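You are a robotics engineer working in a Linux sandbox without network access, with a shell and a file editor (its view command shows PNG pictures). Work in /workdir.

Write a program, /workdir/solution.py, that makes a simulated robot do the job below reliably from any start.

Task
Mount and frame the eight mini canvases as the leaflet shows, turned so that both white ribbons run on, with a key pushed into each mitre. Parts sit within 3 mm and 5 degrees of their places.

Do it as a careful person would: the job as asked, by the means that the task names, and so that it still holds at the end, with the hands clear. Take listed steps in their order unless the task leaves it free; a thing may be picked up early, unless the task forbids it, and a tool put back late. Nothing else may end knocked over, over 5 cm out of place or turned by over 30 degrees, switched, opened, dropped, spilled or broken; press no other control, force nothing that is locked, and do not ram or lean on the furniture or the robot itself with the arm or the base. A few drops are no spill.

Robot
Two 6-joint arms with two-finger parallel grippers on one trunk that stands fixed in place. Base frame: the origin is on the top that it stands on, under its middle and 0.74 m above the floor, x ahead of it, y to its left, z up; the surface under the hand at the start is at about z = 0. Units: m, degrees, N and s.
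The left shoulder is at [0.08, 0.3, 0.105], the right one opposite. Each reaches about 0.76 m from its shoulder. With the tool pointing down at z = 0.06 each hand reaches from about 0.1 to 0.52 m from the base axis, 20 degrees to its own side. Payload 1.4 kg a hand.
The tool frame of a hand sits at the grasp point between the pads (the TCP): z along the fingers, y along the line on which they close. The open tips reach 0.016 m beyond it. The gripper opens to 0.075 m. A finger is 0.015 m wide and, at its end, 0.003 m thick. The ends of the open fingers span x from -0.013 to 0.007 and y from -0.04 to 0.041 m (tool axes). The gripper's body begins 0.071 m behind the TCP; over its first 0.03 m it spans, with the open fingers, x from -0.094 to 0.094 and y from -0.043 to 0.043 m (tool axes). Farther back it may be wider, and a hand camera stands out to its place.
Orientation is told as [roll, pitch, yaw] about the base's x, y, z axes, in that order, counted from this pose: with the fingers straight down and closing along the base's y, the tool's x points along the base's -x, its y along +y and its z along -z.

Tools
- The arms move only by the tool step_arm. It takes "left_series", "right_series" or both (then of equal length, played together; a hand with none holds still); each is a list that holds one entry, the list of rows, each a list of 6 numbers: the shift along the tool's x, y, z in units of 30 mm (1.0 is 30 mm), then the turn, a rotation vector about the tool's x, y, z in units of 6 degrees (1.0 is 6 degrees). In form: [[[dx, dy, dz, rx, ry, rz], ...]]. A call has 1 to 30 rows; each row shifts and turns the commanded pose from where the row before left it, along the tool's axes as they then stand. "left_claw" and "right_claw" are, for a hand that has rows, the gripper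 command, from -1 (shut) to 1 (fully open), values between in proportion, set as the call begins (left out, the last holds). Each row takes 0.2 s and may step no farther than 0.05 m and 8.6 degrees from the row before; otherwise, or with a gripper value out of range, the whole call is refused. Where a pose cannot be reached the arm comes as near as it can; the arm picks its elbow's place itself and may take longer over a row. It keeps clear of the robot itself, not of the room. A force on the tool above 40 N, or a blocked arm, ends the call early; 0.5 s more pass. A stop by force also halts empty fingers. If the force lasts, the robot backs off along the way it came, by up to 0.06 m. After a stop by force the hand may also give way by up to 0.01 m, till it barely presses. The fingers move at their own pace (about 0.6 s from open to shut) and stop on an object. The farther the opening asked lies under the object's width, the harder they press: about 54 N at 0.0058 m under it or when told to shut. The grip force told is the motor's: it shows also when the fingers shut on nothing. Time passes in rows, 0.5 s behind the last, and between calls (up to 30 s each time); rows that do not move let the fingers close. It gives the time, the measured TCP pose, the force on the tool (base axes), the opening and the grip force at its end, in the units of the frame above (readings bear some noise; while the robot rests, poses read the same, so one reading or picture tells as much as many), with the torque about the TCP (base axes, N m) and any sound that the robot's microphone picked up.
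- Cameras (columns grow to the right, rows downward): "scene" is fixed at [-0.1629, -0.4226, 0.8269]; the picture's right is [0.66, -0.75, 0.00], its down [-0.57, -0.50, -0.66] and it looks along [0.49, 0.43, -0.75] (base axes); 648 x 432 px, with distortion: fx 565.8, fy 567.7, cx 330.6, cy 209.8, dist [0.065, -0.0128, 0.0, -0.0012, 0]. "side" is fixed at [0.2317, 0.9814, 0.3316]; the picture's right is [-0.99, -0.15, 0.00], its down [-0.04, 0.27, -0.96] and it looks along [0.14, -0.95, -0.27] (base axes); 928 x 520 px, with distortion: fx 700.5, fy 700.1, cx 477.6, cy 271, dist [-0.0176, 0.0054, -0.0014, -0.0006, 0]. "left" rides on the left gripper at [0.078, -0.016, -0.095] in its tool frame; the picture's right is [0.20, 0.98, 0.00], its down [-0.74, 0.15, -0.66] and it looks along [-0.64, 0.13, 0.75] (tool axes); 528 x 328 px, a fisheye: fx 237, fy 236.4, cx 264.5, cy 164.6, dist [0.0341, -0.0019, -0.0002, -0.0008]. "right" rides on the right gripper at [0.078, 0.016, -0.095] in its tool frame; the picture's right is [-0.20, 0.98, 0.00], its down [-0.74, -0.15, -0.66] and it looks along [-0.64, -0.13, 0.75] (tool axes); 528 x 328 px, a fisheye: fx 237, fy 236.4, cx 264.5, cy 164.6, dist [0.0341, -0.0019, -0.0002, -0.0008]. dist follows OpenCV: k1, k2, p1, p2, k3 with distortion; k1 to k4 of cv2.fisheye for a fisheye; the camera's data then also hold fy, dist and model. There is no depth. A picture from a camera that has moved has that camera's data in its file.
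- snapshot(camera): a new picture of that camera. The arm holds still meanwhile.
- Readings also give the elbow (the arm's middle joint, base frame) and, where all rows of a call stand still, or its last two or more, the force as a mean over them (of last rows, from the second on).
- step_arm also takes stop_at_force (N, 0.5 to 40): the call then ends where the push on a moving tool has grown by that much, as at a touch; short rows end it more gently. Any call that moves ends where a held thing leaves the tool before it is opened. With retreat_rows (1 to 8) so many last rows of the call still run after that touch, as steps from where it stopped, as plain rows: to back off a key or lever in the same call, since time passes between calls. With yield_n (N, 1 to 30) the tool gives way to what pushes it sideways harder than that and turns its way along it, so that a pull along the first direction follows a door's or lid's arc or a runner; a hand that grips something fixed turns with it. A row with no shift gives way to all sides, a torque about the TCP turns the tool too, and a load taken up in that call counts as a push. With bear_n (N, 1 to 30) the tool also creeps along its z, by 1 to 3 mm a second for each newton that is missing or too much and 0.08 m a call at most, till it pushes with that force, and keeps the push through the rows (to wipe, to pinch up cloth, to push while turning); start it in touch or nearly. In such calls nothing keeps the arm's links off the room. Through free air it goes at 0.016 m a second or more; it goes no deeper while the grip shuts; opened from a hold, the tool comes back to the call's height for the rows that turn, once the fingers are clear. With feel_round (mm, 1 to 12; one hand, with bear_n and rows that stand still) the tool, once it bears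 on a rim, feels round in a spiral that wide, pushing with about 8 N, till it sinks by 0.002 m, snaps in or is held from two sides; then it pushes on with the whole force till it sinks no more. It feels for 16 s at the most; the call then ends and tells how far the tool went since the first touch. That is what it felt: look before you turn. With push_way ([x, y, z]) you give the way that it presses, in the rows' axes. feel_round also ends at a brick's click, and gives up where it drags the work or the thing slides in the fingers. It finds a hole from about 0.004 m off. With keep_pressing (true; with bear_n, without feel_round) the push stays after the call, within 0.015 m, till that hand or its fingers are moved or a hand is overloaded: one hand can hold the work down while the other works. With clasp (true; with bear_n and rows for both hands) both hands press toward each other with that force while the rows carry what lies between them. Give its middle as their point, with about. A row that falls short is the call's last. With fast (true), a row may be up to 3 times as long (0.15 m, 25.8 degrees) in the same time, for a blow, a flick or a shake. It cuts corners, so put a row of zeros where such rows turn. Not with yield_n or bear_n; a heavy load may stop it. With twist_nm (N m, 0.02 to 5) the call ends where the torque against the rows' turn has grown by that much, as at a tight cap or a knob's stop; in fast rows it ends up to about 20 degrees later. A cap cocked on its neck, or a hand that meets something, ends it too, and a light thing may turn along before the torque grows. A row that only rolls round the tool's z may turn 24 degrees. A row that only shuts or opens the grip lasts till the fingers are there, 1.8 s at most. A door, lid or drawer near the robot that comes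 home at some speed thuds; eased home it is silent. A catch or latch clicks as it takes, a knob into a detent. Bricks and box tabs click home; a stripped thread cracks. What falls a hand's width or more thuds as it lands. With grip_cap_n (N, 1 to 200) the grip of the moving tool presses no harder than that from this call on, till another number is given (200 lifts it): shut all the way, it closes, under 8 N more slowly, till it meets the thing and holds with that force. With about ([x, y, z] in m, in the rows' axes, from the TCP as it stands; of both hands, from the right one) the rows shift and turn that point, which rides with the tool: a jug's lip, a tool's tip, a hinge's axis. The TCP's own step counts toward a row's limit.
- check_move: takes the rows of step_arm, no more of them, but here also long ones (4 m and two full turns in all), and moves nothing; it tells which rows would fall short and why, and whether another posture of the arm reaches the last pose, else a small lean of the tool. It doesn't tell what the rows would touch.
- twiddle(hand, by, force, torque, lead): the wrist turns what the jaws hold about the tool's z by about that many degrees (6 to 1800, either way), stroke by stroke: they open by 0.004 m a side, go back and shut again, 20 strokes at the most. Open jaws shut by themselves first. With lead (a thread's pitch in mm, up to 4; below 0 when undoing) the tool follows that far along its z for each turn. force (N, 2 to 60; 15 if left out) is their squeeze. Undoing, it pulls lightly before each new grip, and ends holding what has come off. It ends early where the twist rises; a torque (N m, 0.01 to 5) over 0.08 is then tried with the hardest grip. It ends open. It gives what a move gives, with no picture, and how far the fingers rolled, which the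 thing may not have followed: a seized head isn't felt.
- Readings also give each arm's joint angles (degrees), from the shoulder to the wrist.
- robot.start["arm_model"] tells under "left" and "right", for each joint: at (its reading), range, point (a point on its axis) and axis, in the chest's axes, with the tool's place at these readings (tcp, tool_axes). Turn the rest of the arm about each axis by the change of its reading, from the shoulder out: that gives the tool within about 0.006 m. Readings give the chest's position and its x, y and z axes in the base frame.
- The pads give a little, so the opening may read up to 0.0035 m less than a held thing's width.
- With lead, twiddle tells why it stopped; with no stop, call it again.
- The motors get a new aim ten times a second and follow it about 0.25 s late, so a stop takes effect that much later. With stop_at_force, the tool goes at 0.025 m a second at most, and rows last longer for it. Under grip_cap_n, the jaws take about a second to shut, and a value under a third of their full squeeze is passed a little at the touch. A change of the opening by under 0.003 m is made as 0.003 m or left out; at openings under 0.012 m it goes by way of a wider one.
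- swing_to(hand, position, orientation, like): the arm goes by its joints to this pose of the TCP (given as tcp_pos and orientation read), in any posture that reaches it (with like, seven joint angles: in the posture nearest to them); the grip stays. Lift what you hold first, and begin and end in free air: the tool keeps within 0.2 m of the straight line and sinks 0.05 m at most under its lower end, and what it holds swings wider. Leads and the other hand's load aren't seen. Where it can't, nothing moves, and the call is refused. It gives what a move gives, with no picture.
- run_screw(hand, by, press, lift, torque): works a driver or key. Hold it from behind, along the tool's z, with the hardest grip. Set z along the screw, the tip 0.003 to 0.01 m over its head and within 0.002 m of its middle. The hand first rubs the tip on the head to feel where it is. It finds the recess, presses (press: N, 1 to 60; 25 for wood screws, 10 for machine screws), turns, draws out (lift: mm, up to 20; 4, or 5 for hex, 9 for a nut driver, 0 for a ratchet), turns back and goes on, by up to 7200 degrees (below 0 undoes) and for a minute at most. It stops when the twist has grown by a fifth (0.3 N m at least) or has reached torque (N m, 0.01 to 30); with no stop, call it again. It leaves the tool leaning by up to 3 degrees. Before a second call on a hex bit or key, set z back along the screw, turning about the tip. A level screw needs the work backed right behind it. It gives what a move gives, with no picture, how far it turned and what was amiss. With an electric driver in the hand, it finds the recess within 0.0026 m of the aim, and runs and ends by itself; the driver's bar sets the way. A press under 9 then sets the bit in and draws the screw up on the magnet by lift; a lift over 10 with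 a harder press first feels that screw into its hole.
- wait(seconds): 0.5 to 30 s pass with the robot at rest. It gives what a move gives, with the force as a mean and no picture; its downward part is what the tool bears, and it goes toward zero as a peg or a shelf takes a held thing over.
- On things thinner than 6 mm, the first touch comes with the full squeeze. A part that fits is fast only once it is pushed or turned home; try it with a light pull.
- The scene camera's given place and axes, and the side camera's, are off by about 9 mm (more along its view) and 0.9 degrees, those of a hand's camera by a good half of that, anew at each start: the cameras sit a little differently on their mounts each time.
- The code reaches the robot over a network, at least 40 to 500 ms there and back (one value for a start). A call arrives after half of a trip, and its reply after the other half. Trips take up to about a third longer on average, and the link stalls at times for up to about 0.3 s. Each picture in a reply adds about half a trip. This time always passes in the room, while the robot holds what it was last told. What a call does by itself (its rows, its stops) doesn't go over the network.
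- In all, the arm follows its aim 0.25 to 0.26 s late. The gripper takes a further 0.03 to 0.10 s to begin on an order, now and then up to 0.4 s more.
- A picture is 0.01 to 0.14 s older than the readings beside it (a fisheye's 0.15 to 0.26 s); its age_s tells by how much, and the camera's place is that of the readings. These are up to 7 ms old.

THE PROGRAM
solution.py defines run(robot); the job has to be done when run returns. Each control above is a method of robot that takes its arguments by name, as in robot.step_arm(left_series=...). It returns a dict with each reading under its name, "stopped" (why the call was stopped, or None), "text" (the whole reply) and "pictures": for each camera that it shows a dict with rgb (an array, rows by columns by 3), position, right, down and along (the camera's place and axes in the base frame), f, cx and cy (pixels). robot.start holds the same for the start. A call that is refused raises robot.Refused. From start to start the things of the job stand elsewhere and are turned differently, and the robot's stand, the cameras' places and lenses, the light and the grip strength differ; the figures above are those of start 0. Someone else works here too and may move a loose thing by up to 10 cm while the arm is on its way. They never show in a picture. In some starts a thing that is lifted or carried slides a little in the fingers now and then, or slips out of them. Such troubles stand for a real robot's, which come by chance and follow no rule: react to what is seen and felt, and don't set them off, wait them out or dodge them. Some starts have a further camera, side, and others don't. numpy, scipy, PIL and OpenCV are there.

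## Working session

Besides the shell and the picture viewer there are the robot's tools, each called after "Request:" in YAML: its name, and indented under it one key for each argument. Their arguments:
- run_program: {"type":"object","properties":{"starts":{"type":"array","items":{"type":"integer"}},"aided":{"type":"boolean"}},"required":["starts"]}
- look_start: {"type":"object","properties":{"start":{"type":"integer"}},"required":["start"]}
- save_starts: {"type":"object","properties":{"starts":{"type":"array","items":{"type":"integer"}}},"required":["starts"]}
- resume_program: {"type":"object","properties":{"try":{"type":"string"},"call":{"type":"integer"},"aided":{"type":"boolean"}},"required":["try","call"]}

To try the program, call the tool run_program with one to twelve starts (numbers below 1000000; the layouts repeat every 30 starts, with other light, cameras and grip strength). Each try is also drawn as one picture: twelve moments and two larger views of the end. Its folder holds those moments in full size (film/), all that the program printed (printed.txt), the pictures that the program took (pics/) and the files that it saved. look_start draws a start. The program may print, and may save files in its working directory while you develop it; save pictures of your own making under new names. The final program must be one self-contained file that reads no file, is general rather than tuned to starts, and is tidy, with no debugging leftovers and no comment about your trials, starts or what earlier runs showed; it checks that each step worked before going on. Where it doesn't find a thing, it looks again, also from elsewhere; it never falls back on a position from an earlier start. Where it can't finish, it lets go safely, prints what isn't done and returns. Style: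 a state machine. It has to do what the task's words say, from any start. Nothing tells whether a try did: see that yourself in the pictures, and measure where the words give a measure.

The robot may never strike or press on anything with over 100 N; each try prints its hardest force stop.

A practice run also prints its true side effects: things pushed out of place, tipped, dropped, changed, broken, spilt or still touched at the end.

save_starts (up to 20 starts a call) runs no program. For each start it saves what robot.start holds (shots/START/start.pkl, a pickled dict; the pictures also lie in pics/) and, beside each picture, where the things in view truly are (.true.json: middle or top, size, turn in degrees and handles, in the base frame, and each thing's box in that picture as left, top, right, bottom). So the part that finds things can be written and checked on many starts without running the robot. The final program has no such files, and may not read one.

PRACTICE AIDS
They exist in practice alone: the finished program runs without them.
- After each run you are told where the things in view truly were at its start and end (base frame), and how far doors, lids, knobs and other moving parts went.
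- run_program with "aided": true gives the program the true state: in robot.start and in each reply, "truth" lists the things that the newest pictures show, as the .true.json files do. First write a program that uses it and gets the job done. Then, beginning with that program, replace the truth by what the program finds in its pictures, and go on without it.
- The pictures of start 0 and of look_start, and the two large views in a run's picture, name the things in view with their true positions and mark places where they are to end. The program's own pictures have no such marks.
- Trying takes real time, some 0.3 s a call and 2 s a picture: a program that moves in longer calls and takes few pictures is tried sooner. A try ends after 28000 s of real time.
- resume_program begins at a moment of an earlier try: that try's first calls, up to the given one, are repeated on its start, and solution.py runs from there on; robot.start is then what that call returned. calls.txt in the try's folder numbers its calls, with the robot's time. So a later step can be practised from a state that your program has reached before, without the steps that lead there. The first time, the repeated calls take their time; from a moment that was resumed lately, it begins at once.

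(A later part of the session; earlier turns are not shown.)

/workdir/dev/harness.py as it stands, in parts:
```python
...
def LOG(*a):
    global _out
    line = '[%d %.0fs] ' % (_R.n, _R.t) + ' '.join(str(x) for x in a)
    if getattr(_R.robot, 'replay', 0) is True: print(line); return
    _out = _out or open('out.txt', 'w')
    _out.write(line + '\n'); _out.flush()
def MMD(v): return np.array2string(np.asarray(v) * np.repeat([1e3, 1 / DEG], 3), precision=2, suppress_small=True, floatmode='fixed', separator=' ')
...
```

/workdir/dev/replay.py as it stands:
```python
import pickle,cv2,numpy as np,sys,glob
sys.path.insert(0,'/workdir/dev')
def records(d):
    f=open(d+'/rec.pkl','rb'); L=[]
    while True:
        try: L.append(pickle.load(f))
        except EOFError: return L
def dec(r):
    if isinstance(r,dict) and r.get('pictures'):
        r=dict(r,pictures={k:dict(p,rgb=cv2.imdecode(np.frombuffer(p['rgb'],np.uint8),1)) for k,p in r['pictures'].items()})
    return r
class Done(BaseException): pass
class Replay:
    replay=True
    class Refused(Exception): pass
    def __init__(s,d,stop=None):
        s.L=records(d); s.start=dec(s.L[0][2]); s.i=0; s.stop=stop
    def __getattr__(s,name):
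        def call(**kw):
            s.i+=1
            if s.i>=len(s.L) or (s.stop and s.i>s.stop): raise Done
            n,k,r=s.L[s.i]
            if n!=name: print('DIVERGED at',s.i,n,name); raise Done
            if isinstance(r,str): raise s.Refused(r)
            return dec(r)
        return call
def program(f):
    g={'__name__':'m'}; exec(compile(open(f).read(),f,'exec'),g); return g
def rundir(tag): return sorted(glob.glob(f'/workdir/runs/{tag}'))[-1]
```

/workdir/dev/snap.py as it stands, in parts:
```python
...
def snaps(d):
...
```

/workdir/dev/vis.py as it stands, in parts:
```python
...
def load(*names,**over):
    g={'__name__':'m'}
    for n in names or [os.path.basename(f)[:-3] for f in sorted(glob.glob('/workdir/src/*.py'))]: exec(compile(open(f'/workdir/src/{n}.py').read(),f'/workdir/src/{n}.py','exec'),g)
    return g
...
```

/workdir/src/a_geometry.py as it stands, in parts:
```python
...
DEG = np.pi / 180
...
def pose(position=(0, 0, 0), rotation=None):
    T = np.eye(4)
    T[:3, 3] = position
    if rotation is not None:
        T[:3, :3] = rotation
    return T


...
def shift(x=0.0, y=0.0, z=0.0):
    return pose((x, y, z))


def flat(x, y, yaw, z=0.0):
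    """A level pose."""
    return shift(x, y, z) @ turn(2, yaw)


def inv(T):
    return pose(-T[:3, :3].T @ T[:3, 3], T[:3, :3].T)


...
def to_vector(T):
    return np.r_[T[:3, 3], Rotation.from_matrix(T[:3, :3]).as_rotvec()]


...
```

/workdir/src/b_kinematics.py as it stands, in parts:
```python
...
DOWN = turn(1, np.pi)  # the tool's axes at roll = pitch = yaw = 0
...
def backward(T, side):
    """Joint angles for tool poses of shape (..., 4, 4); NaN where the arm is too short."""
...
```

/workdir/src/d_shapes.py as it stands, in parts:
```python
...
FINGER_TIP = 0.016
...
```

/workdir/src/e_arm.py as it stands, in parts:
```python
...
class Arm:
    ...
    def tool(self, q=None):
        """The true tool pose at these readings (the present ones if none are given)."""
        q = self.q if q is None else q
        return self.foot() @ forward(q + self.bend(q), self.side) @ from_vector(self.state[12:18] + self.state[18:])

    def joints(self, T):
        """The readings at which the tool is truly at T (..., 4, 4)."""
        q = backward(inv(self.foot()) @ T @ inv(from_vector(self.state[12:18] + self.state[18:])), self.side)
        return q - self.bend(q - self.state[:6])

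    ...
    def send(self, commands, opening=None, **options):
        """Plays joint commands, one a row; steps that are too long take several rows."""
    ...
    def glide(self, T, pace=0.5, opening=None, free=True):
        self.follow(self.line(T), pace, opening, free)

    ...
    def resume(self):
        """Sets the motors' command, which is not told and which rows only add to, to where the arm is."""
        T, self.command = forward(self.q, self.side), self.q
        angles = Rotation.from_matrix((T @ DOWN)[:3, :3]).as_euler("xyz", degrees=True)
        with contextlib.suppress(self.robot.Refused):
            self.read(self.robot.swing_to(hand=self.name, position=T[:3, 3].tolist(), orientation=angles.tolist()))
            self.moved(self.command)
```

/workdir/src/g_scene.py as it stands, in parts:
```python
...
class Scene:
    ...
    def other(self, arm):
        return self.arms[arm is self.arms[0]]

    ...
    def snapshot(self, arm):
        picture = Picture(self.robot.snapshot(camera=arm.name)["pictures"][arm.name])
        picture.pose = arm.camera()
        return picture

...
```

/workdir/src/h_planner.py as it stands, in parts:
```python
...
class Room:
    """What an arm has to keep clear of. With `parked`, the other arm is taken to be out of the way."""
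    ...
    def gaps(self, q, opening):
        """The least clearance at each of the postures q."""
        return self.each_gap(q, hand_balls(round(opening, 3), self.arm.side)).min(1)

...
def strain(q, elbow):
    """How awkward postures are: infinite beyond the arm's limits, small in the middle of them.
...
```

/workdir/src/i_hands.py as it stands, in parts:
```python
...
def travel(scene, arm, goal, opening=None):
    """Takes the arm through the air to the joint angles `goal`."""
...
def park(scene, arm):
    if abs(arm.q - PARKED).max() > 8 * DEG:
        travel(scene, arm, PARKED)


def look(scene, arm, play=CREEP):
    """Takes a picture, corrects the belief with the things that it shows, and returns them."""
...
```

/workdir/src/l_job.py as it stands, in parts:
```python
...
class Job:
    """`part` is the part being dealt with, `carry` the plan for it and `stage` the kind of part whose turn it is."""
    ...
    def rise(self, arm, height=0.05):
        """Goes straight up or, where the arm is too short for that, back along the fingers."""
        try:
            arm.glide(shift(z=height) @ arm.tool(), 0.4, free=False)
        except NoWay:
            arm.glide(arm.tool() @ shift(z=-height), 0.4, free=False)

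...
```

View /workdir/v/b.png

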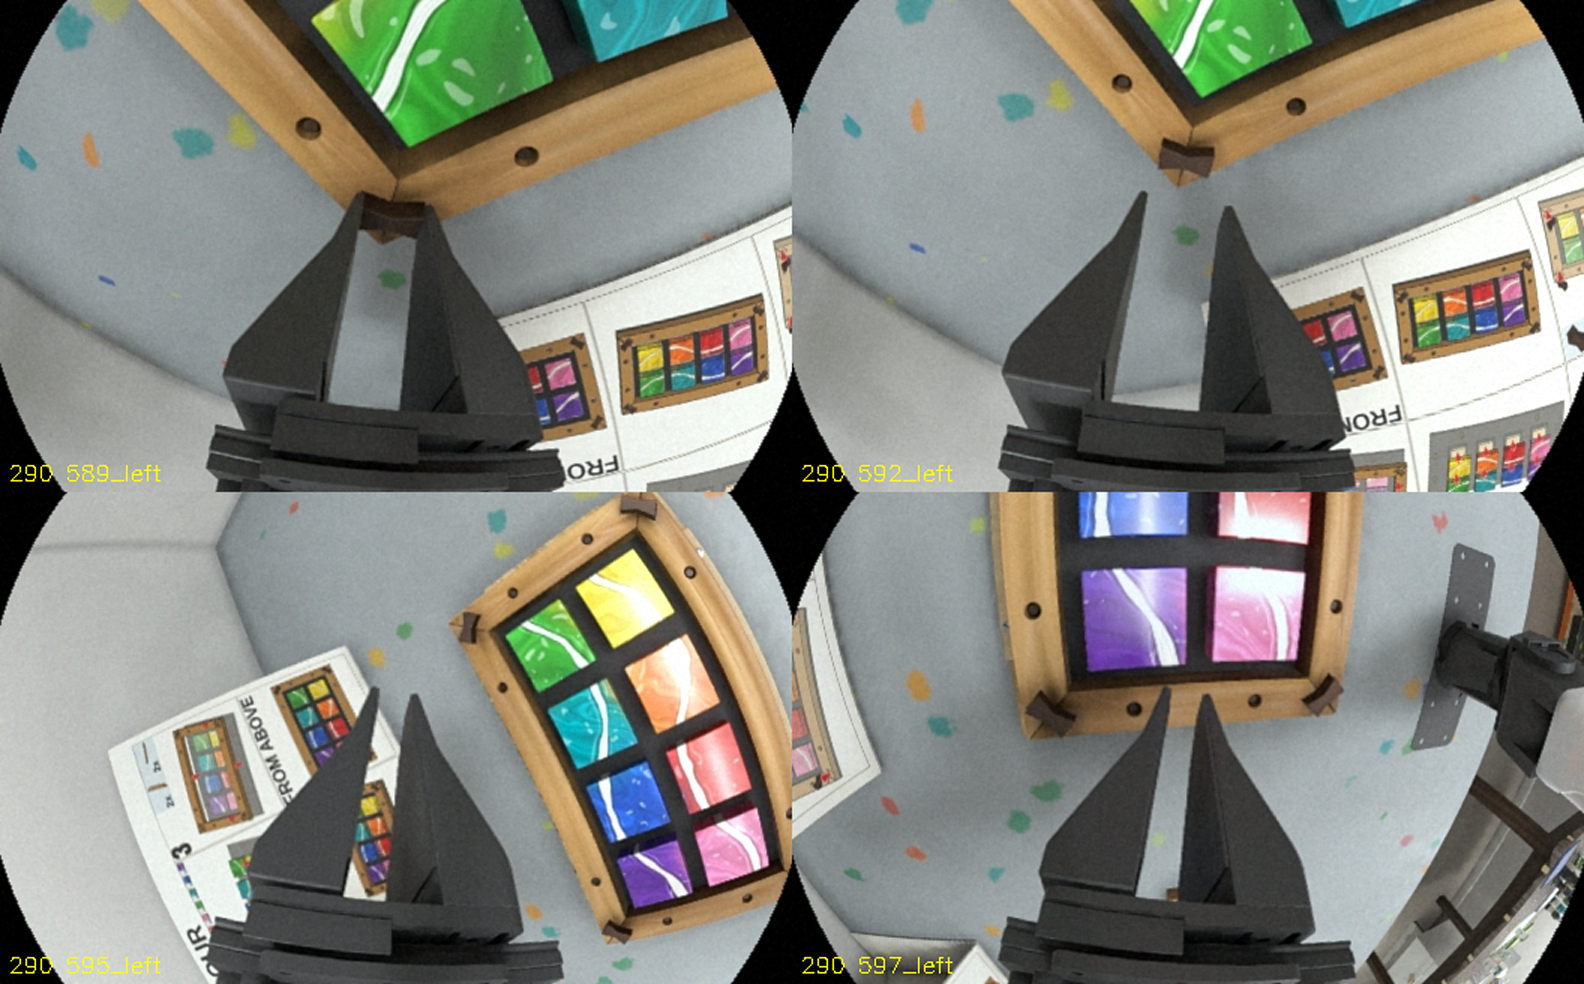

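View /workdir/v/a.png

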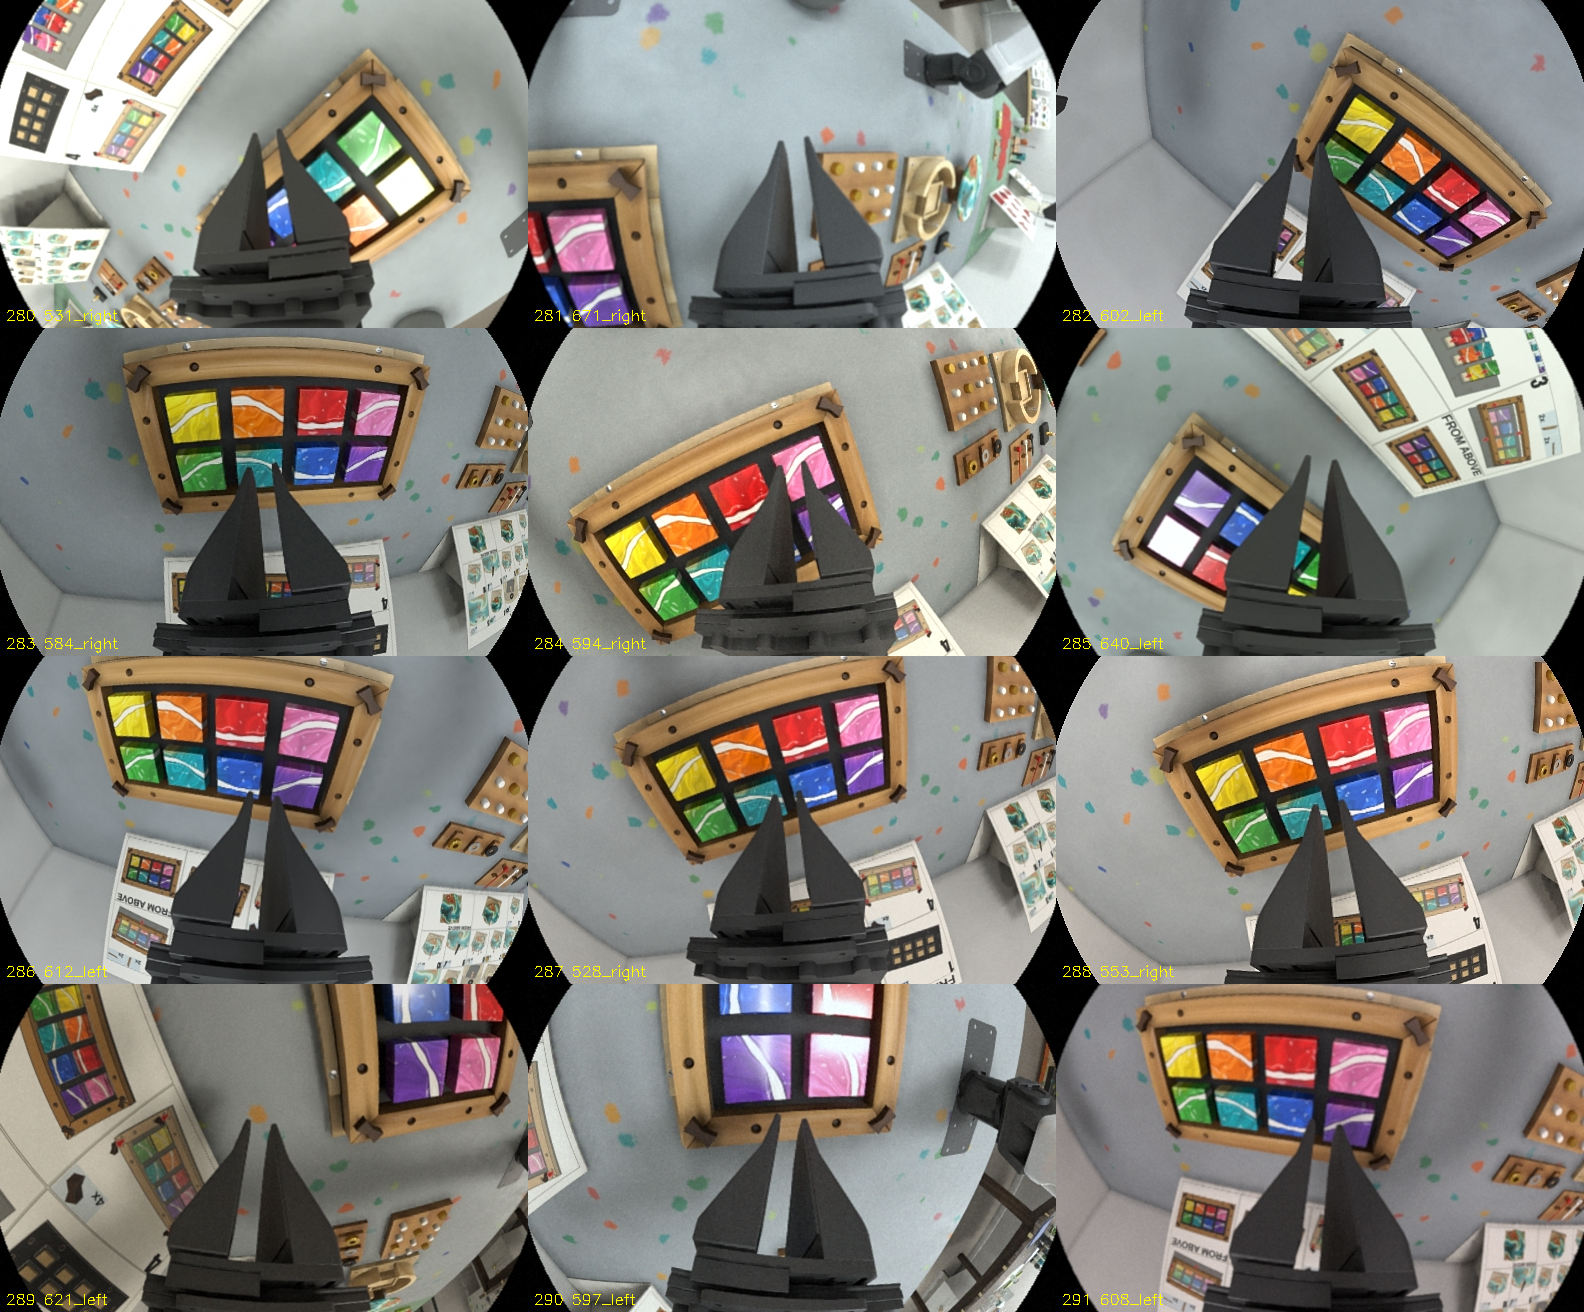

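```bash
cd /workdir; cat runs/039_start286/printed.txt; grep -v -E "step_arm$|snapshot$|swing_to$" runs/039_start*/calls.txt | head -20
```

```text
The step 'bring' was cut short: Interrupted('stopped in row 20 (left hand): the held thing left the tool; the commanded pose is now the measured one')
All canvases, bars and keys are in place.
```

```bash
cd /workdir; ls start0 start0/pics; ls shots | head -40; f=$(ls shots/*/pics/*scene*.true.json | head -1); echo $f; python -c "
import json,sys
d=json.load(open('$f'))
d=d if isinstance(d,list) else d.get('things',d)
for t in (d if isinstance(d,list) else d.items()): print(str(t)[:330])
" | head -24
```

```text
start0:
pics

start0/pics:
000_left.json
000_left.png
000_right.json
000_right.png
000_scene.json
000_scene.png
000_side.json
000_side.png
0
1
10
11
12
13
14
15
16
17
18
19
2
20
21
22
23
24
25
26
27
28
29
3
4
5
6
7
8
9
shots/0/pics/000_scene.true.json
{'name': 'long frame bar', 'centre': [0.466, 0.063, 0.01], 'size': [0.32, 0.026, 0.02], 'yaw': -87.0, 'tilt': 0, 'foot_top_z': [0.0, 0.02], 'box': [303, 136, 434, 214]}
{'name': 'long frame bar', 'centre': [0.517, 0.075, 0.01], 'size': [0.32, 0.026, 0.02], 'yaw': 90.0, 'tilt': 0, 'foot_top_z': [0.0, 0.02], 'box': [309, 124, 434, 204]}
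{'name': 'short frame bar', 'centre': [0.299, 0.274, 0.01], 'size': [0.19, 0.026, 0.02], 'yaw': 179.0, 'tilt': 0, 'foot_top_z': [0.0, 0.02], 'box': [192, 147, 266, 206]}
{'name': 'short frame bar', 'centre': [0.347, -0.147, 0.01], 'size': [0.19, 0.026, 0.02], 'yaw': 11.0, 'tilt': 0, 'foot_top_z': [0.0, 0.02], 'box': [381, 226, 430, 312]}
{'name': 'bow-tie key', 'centre': [0.135, 0.239, 0.009], 'size': [0.024, 0.013, 0.018], 'yaw': 74.0, 'tilt': 0, 'foot_top_z': [0.0, 0.018], 'box': [166, 222, 179, 239]}
{'name': 'bow-tie key', 'centre': [0.315, -0.219, 0.009], 'size': [0.024, 0.013, 0.018], 'yaw': 162.0, 'tilt': 0, 'foot_top_z': [0.0, 0.018]}
{'name': 'bow-tie key', 'centre': [0.341, 0.359, 0.009], 'size': [0.024, 0.013, 0.018], 'yaw': -68.0, 'tilt': 0, 'foot_top_z': [0.0, 0.018], 'box': [207, 137, 221, 149]}
{'name': 'bow-tie key', 'centre': [0.389, -0.239, 0.009], 'size': [0.024, 0.013, 0.018], 'yaw': -100.0, 'tilt': 0, 'foot_top_z': [0.0, 0.018]}
{'name': 'purple mini canvas', 'centre': [0.103, -0.103, 0.008], 'size': [0.05, 0.05, 0.016], 'yaw': -1.0, 'tilt': 0, 'foot_top_z': [0.0, 0.016], 'box': [275, 332, 320, 379]}
{'name': 'blue mini canvas', 'centre': [0.509, 0.438, 0.008], 'size': [0.05, 0.05, 0.016], 'yaw': 137.0, 'tilt': 0, 'foot_top_z': [0.0, 0.016], 'box': [234, 80, 257, 101]}
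{'name': 'teal mini canvas', 'centre': [0.501, -0.318, 0.008], 'size': [0.05, 0.05, 0.016], 'yaw': 8.0, 'tilt': 0, 'foot_top_z': [0.0, 0.016], 'box': [526, 250, 566, 288]}
{'name': 'green mini canvas', 'centre': [0.106, 0.154, 0.008], 'size': [0.05, 0.05, 0.016], 'yaw': -177.0, 'tilt': 0, 'foot_top_z': [0.0, 0.016], 'box': [170, 247, 212, 285]}
{'name': 'pink mini canvas', 'centre': [0.418, 0.377, 0.008], 'size': [0.05, 0.05, 0.016], 'yaw': 86.0, 'tilt': 0, 'foot_top_z': [0.0, 0.016], 'box': [218, 108, 251, 135]}
{'name': 'red mini canvas', 'centre': [0.14, -0.215, 0.008], 'size': [0.05, 0.05, 0.016], 'yaw': -164.0, 'tilt': 0, 'foot_top_z': [0.0, 0.016], 'box': [347, 360, 391, 403]}
{'name': 'orange mini canvas', 'centre': [0.262, 0.376, 0.008], 'size': [0.05, 0.05, 0.016], 'yaw': 166.0, 'tilt': 0, 'foot_top_z': [0.0, 0.016], 'box': [161, 146, 196, 175]}
{'name': 'yellow mini canvas', 'centre': [0.153, 0.035, 0.008], 'size': [0.05, 0.05, 0.016], 'yaw': 5.0, 'tilt': 0, 'foot_top_z': [0.0, 0.016], 'box': [237, 266, 279, 305]}
```

```bash
cd /workdir; cat dev/calls.py | head -40; grep -n -E "press|release" runs/035_start270/out.txt | tail -12
```

```text
from replay import *
L=records(rundir(sys.argv[1])); np.set_printoptions(precision=3,suppress=True,linewidth=200)
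for i in range(int(sys.argv[2]),int(sys.argv[3])+1):
    n,k,r=L[i]
    if n=='snapshot': continue
    if isinstance(r,str): print(i,n,'REF',r); continue
    h=k.get('hand') or [x for x in k if x.endswith('series')][0][:-7]
    rows=np.array(k[h+'_series'][0]) if n=='step_arm' else None
    print(i,n,h,'' if rows is None else (len(rows),(rows[:,:3].sum(0)*30).round(1).tolist()),r['time_s'],r[h+'_tcp_pos'],r[h+'_joint angles'],r[h+'_ft_force'],r[h+'_grip_width'],r['stopped'] or '')
    if len(sys.argv)>4: print('    ',[l for l in r['text'].split('\n') if not l.startswith(('left','right','chest','time'))])
220:[450 774s] ease_in -> press [-0.29  0.90  6.13  0.54  0.45 -0.68] m0 n0 [-2.   0.5 -0.8] 
222:[452 776s] press -> release [-0.25  0.23 -0.15 -0.09  0.14 -0.12] m0 n0 [0.1 0.5 6.6] 
223:[455 780s] release -> choose [-0.05  0.32 -0.16 -0.07  0.12 -0.26] m0 n0 [-1.  -0.7 -2. ] 
231:[481 816s] ease_in -> press [ 0.05 -0.22  7.25 -0.90 -0.40 -1.06] m0 n0 [-1.2 -1.   2.7] 
233:[483 819s] press -> release [ 0.30  0.08 -0.95 -0.12 -0.16 -0.30] m0 n0 [3.5 3.  2.7] 
234:[486 823s] release -> choose [ 0.56  0.05 -0.99 -0.09 -0.08 -0.27] m0 n0 [-0.6  0.1 -2.8] 
242:[503 848s] ease_in -> press [-0.70 -0.22  6.77  0.27  0.71  0.20] m0 n0 [-0.8 -0.5  0.4] 
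244:[505 850s] press -> release [-0.57 -0.17  0.54  0.18  0.04 -0.17] m0 n0 [3.5 2.8 3.3] 
245:[508 854s] release -> choose [-0.54 -0.30  0.57  0.18  0.01 -0.22] m0 n0 [ 0.4 -0.7 -2.4] 
253:[531 893s] ease_in -> press [-0.60 -0.33  8.04 -0.25  0.53  0.15] m0 n0 [-1.2 -0.1  0.6] 
255:[533 896s] press -> release [-0.01  0.22 -0.44  0.14  0.08  0.04] m0 n0 [-0.9 -2.1  6.7] 
256:[536 900s] release -> choose [ 0.21  0.26 -0.48  0.12  0.14 -0.03] m0 n0 [ 0.1  0.  -2.2] 
```

```bash
cd /workdir; python - <<'E'
import cv2,glob,os,numpy as np
fs=sorted(glob.glob('runs/039_start290/pics/*.png'),key=lambda f:int(os.path.basename(f).split('_')[0]))
print([os.path.basename(f) for f in fs[-40:]])
ims=[]
for f in fs[-30:-3]:
    im=cv2.imread(f); cv2.putText(im,os.path.basename(f)[:-4],(5,320),0,0.7,(0,255,255),2); ims.append(cv2.resize(im,(352,219)))
ims=ims[:25]
cv2.imwrite('v/a.png',np.vstack([np.hstack(ims[i:i+5]) for i in range(0,25,5)]))
E
```

```text
['500_right.png', '502_right.png', '504_right.png', '506_right.png', '509_right.png', '513_left.png', '515_left.png', '517_left.png', '520_left.png', '522_left.png', '525_left.png', '527_left.png', '530_left.png', '532_left.png', '534_left.png', '536_left.png', '539_left.png', '543_right.png', '545_right.png', '547_right.png', '549_right.png', '552_right.png', '554_right.png', '559_right.png', '563_left.png', '565_left.png', '568_left.png', '570_left.png', '573_left.png', '575_left.png', '577_left.png', '579_left.png', '581_left.png', '583_left.png', '585_left.png', '587_left.png', '589_left.png', '592_left.png', '595_left.png', '597_left.png']
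```

View /workdir/v/a.png

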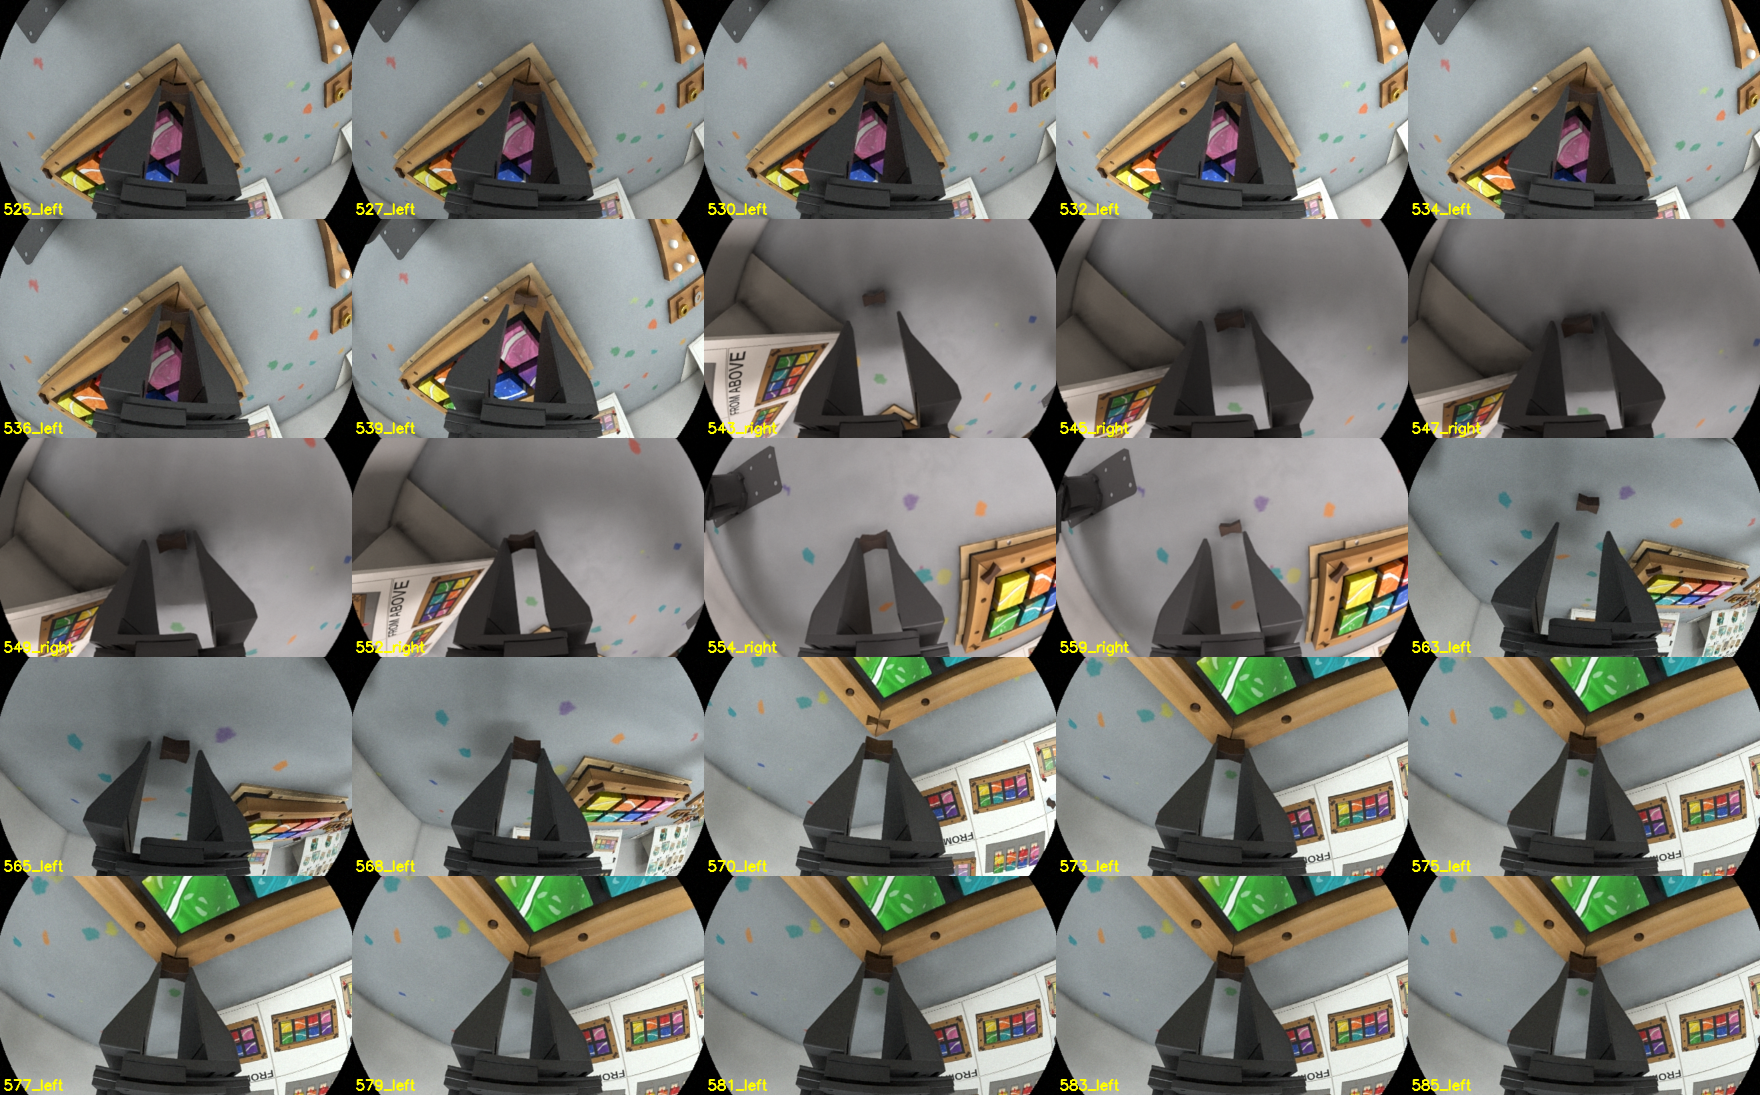

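View /workdir/start0/pics/000_scene.png

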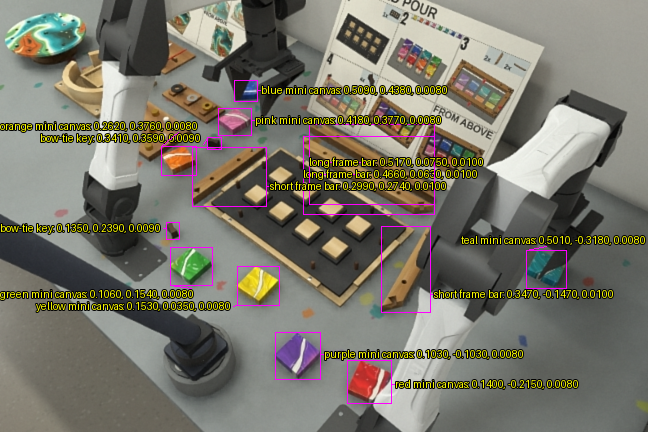

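```bash
cd /workdir; python - <<'E'
import cv2,glob,os,numpy as np
def crop(f,x0,y0,x1,y1,W=780,H=520):
    return cv2.resize(cv2.imread(f)[y0:y1,x0:x1],(W,H),interpolation=cv2.INTER_CUBIC)
p='runs/039_start290/pics/'
a=crop(p+'570_left.png',215,60,305,120)
b=cv2.rotate(crop(p+'589_left.png',400,185,526,285),cv2.ROTATE_180)
c=crop(p+'592_left.png',215,75,305,135)
d=cv2.rotate(crop(p+'592_left.png',390,160,528,252),cv2.ROTATE_180)
cv2.imwrite('v/a.png',np.vstack([np.hstack([a,b]),np.hstack([c,d])]))
E
```

```text
(no output)
```

View /workdir/v/a.png

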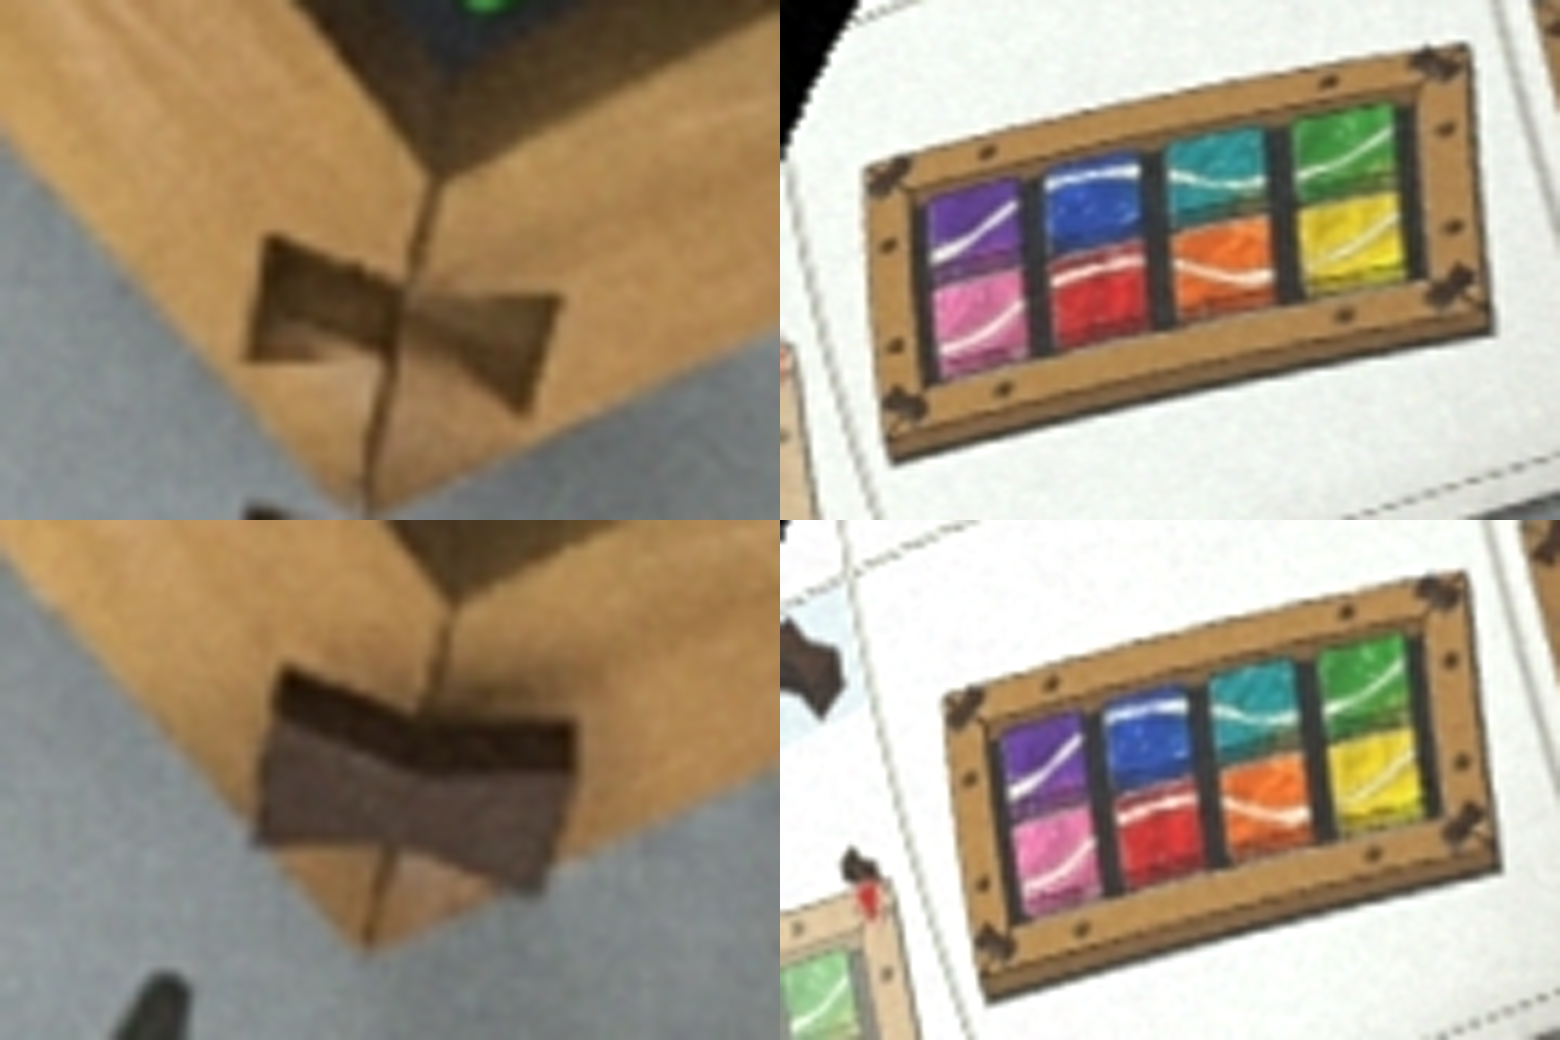

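```bash
cd /workdir; cat dev/resume.py; ls -t /tmp/*.py dev/*.py | head; tail -30 runs/038*/out.txt | cut -c1-200; grep -n -E "release ->" runs/035_start277/out.txt | tail -5
```

```text
"""resume.py tag call state [extra.py] : solution.py that goes on from a snapshot of an earlier run (needs its snaps.pkl)"""
from replay import *
import base64,zlib
tag,call,state=sys.argv[1],int(sys.argv[2]),sys.argv[3]
d=rundir(tag); S=pickle.load(open(d+'/snaps.pkl','rb')); st=S[call]; L=records(d); start=dec(L[0][2])
start={k:v for k,v in start.items() if k not in('text','arm_model')}
start['pictures']={k:dict(p,rgb=np.zeros_like(p['rgb'])) for k,p in start['pictures'].items() if k in('left','right')}
blob=base64.b85encode(zlib.compress(pickle.dumps((st,start)))).decode()
src=''.join(open(f).read().rstrip('\n')+'\n\n\n' for f in sorted(glob.glob('/workdir/src/*.py')))
src+='''
import base64,zlib,pickle
_ST,_START=pickle.loads(zlib.decompress(base64.b85decode(%r)))
def _main(robot):
    robot.start=_START; st=_ST; j=Job(robot); sc=j.scene
    sc.belief.covariance=st['cov'].copy(); sc.board.pose=st['board']; sc.leaflet_places=st['leaf']; arms={a.name:a for a in sc.arms}
    for a,v in zip(sc.arms,st['arms']): vars(a).update(v)
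    for p,(T,seat,h) in zip(sc.parts,st['parts']):
        p.pose,p.seat,p.holder=T,seat,arms.get(h)
        if h: arms[h].load=p
    for p,r in zip(sc.parts,st.get('rolls',[])): p.lay(r)
    j.survey=sv=Survey(sc); sv.bare[:]=sv.map[...,1]<sc.board.pose[1,3]+.33
    j.part=None if st['part'] is None else sc.parts[st['part']]
    j.carry=Carry(0,arms[st['arm']],st['grip'],None if st['seat'] is None else sc.board.pose@st['seat'],st['seat'])
    j.stage=[p for p in sc.parts if p.seat is None][0].kind; j.looks_left=6
    if 'prepare' in globals(): prepare(j)
    j.wake=getattr(j,%r); j.run()
'''%(blob,state)
if len(sys.argv)>4: src+=open(sys.argv[4]).read()
src+=open('/workdir/dev/hooks.py').read()+open('/workdir/dev/harness.py').read()
open('/workdir/solution.py','w').write(src); compile(src,'s','exec'); print(d,st['stack'],len(src))
/tmp/last.py
/tmp/final_039.py
/tmp/ex.py
/tmp/t4.py
/tmp/t3.py
/tmp/e3.py
/tmp/e2.py
/tmp/t2.py
/tmp/t1.py
/tmp/e1.py
[6 870s] overlap (np.float64(0.6158077538832623), np.float64(-0.013966832158499492)) (np.float64(0.6133333333333333), np.float64(0.4324602458788001))
[6 870s] tips [[-10.3, -2.5, 7.0], [-2.9, -2.2, 15.7]]
[9 872s] overlap (np.float64(0.6424117956065403), np.float64(-0.012198218342666428)) (np.float64(0.6666666666666666), np.float64(0.5220575714111328))
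[9 872s] tips [[-8.9, -1.8, 10.6], [-1.6, -1.6, 19.4]]
[11 874s] 0.03 0.0311 0.0
[13 875s] 0.024 0.0252 0.1
[15 877s] 0.02 0.0211 0.0
[17 879s] 0.016 0.0152 0.1
[19 880s] 0.012 0.0111 0.0
[21 882s] 0.008 0.0081 0.1
194:[375 667s] release -> choose [0.00 0.00 0.00 0.00 0.00 0.00] m0 n0 [ 0.   0.6 -2.3] 
206:[397 699s] release -> choose [-0.42  0.45  0.04  0.42  0.14  0.08] m0 n0 [-0.1  0.5 -1.8] 
219:[423 735s] release -> choose [ 0.46 -0.18  0.57 -0.05  0.21  0.40] m0 n0 [ 0.8 -0.2 -1.4] 
233:[465 791s] release -> choose [ 0.07 -0.36  0.33  0.99 -0.42  0.10] m0 n0 [ 0.3 -0.8 -1.7] 
251:[504 847s] release -> choose [-0.87  0.14 -0.47  0.21  0.17  0.26] m0 n0 [ 0.2  0.8 -2.6] 
```

```bash
cd /workdir; cat /tmp/ex.py; ls runs/038*; cat dev/harness.py | head -60; python - <<'E'
import pickle
S=pickle.load(open('/workdir/runs/035_start277/snaps.pkl','rb')); print([k for k in S if k>500][:12]); print(S[510]['stack'] if 510 in S else None)
E
grep -n "_main\|wake=" runs/038*/solution.py | cut -c1-150 | head
```

```text
def _go(j):
    sc=j.scene; arm=sc.arms[1]; p=j.part; j.carry=j.plan(p)
    arm.resume(); arm.glide(j.grip_pose()@shift(z=-.03),.4); look(sc,arm)
    for k in range(2):
        arm.glide(j.grip_pose(),.3,free=False); look(sc,arm)
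        f=Finder(View(sc,arm,sc.snapshot(arm)),p); LOG('overlap',f.overlap(p.pose),f.patch(p.pose,skin(p.shape,150)[1]))
        LOG('tips',(apply(inv(p.pose)@arm.tool(),TIP_CORNERS)*1e3).round(1).tolist())
    for o in (.030,.024,.020,.016,.012,.008):
        with contextlib.suppress(Interrupted): arm.send([arm.q]*3,o,grip_cap_n=12)
        sc.snapshot(arm); LOG(o,arm.opening,arm.squeeze)
    return None
Job.experiment=_go
calls.txt
film
film.png
out.txt
pics
printed.txt
rec.pkl
solution.py
import pickle as _pk, time as _tm, traceback as _tb
class _Rec:
    def __init__(s, robot):
        s.robot, s.start, s.Refused, s.n, s.t = robot, robot.start, robot.Refused, 0, 0
        s.f = open('rec.pkl', 'wb') if getattr(robot, 'replay', 0) is not True else None
        s.put(('start', {}, robot.start))
    def put(s, e):
        if s.f is None: return
        name, kw, r = e
        if isinstance(r, dict) and r.get('pictures'):
            r = dict(r, pictures={k: dict(p, rgb=cv2.imencode('.png', np.ascontiguousarray(p['rgb']))[1].tobytes()) for k, p in r['pictures'].items()})
        _pk.dump((name, kw, r), s.f); s.f.flush()
    def __getattr__(s, name):
        def call(**kw):
            s.n += 1
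            try: r = getattr(s.robot, name)(**kw)
            except s.Refused as e:
                s.put((name, kw, str(e))); LOG('REFUSED', name, str(e)[:200]); raise
            s.put((name, kw, r)); s.t = r.get('time_s', s.t)
            for k in r:
                if 'leant' in k: LOG('ALARM', k)
            return r
        return call
_R = None; _out = None
def LOG(*a):
    global _out
    line = '[%d %.0fs] ' % (_R.n, _R.t) + ' '.join(str(x) for x in a)
    if getattr(_R.robot, 'replay', 0) is True: print(line); return
    _out = _out or open('out.txt', 'w')
    _out.write(line + '\n'); _out.flush()
def MMD(v): return np.array2string(np.asarray(v) * np.repeat([1e3, 1 / DEG], 3), precision=2, suppress_small=True, floatmode='fixed', separator=' ')
def run(robot):
    global _R
    _R = _Rec(robot)
    try: _main(_R)
    except Exception:
        LOG(_tb.format_exc()); print(_tb.format_exc()[-300:])
[501, 504, 507, 510, 512, 519, 521, 523, 525, 527, 529, 531]
['take_in', 'approach']
2722:def _main(robot):
2735:    j.wake=getattr(j,'experiment'); j.run()
2815:    try: _main(_R)
```

```bash
cd /workdir; cat > /tmp/ex2.py <<'E'
def _go(j):
    sc=j.scene
    for a in sc.arms: a.resume()
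    for a in sc.arms: park(sc,a)
    for kind in ('key','canvas','short bar'):
        best=(np.inf,)
        for p in sc.parts:
            if p.kind==kind and p.seat is not None:
                for arm in sc.arms:
                    for yaw in range(0,360,30):
                        T=p.pose@flat(0,0,yaw*DEG,p.size[2])@DOWN@shift(-0.0013,0,-FINGER_TIP)
                        Ts=np.array([shift(z=h)@T for h in (0.05,0,-0.06)])
                        q=arm.joints(Ts); c=strain(q,backward(Ts,arm.side)[...,2]).max()
                        if np.isfinite(c) and c<best[0] and Room(sc,arm,[p],parked=True).gaps(q[:2],0).min()>0.004: best=(c,p,arm,T)
        _,p,arm,T=best; park(sc,sc.other(arm)); T0=inv(p.pose)@T
        travel(sc,arm,arm.joints(shift(z=0.05)@T),0); look(sc,arm)
        arm.glide(shift(z=0.008)@p.pose@T0,.3); look(sc,arm)
        LOG(p.name,p.pose[:3,3].round(4),arm.name,MMD(to_vector(inv(p.pose@T0)@arm.tool())))
        q0=arm.q; here=arm.tool()
        for d in (0.012,0.02,0.028,0.036,0.044,0.052,0.06):
            # straight down in joint space, scaled as the soft joints need
            try: arm.send([arm.joints(shift(z=-d)@here)]*3)
            except Interrupted as e: LOG('stop',e); break
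            LOG(d,arm.force,MMD(to_vector(inv(p.pose@T0)@arm.tool())))
            if arm.force[2]>30: break
        sc.snapshot(arm)
        arm.send([q0]*3); arm.resume(); j.rise(arm)
    return None
Job.experiment=_go
E
cd dev; export OMP_NUM_THREADS=1 OPENBLAS_NUM_THREADS=1; python resume.py 035_start277 510 experiment /tmp/ex2.py
```

```text
/workdir/runs/035_start277 ['take_in', 'approach'] 347970
```

Request:
resume_program:
  try: "035_start277"
  call: 510

```text
start 277: the program ran to its end; ended at 947 s after 49 calls; force stops 0; side effects: none; picture: runs/040_start277/film.png
truly, at the start (base frame, m): long frame bar middle [0.474, -0.306, 0.01], turned -90.0 degrees; long frame bar middle [0.517, -0.325, 0.01], turned 90.0 degrees; short frame bar middle [0.159, -0.365, 0.01], turned 86.0 degrees; short frame bar middle [0.338, -0.546, 0.01], turned 3.0 degrees; bow-tie key middle [0.508, -0.084, 0.009], turned 164.0 degrees; bow-tie key middle [0.095, -0.438, 0.009], turned -78.0 degrees; bow-tie key middle [0.422, -0.109, 0.009], turned 24.0 degrees; bow-tie key middle [0.611, -0.619, 0.009], turned -56.0 degrees; purple mini canvas middle [0.483, -0.74, 0.008], turned -1.0 degrees; blue mini canvas middle [0.391, -0.031, 0.008], turned 34.0 degrees; teal mini canvas middle [0.495, -0.573, 0.008], turned 24.0 degrees; green mini canvas middle [0.125, -0.154, 0.008], turned 25.0 degrees; pink mini canvas middle [0.574, -0.05, 0.008], turned -117.0 degrees; red mini canvas middle [0.447, -0.657, 0.008], turned 28.0 degrees; orange mini canvas middle [0.258, -0.067, 0.008], turned 113.0 degrees; yellow mini canvas middle [0.177, -0.627, 0.008], turned -110.0 degrees
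truly, at the end (base frame, m): long frame bar middle [0.238, -0.325, 0.024], turned 90.0 degrees; long frame bar middle [0.403, -0.325, 0.024], turned -90.0 degrees; short frame bar middle [0.321, -0.472, 0.024], turned -180.0 degrees; short frame bar middle [0.321, -0.177, 0.024], turned 0.0 degrees; bow-tie key middle [0.4, -0.469, 0.033], turned 46.0 degrees; bow-tie key middle [0.24, -0.181, 0.033], turned 45.0 degrees; bow-tie key middle [0.242, -0.47, 0.033], turned -45.0 degrees; bow-tie key middle [0.642, -0.665, 0.009], turned -56.0 degrees; purple mini canvas middle [0.353, -0.227, 0.03], turned -90.0 degrees; blue mini canvas middle [0.353, -0.292, 0.03], turned -90.0 degrees; teal mini canvas middle [0.353, -0.358, 0.03], turned -90.0 degrees; green mini canvas middle [0.353, -0.422, 0.03], turned -90.0 degrees; pink mini canvas middle [0.289, -0.228, 0.03], turned -90.0 degrees; red mini canvas middle [0.289, -0.293, 0.03], turned -90.0 degrees; orange mini canvas middle [0.288, -0.357, 0.03], turned -90.0 degrees; yellow mini canvas middle [0.288, -0.422, 0.03], turned -90.0 degrees
Not done: key
```

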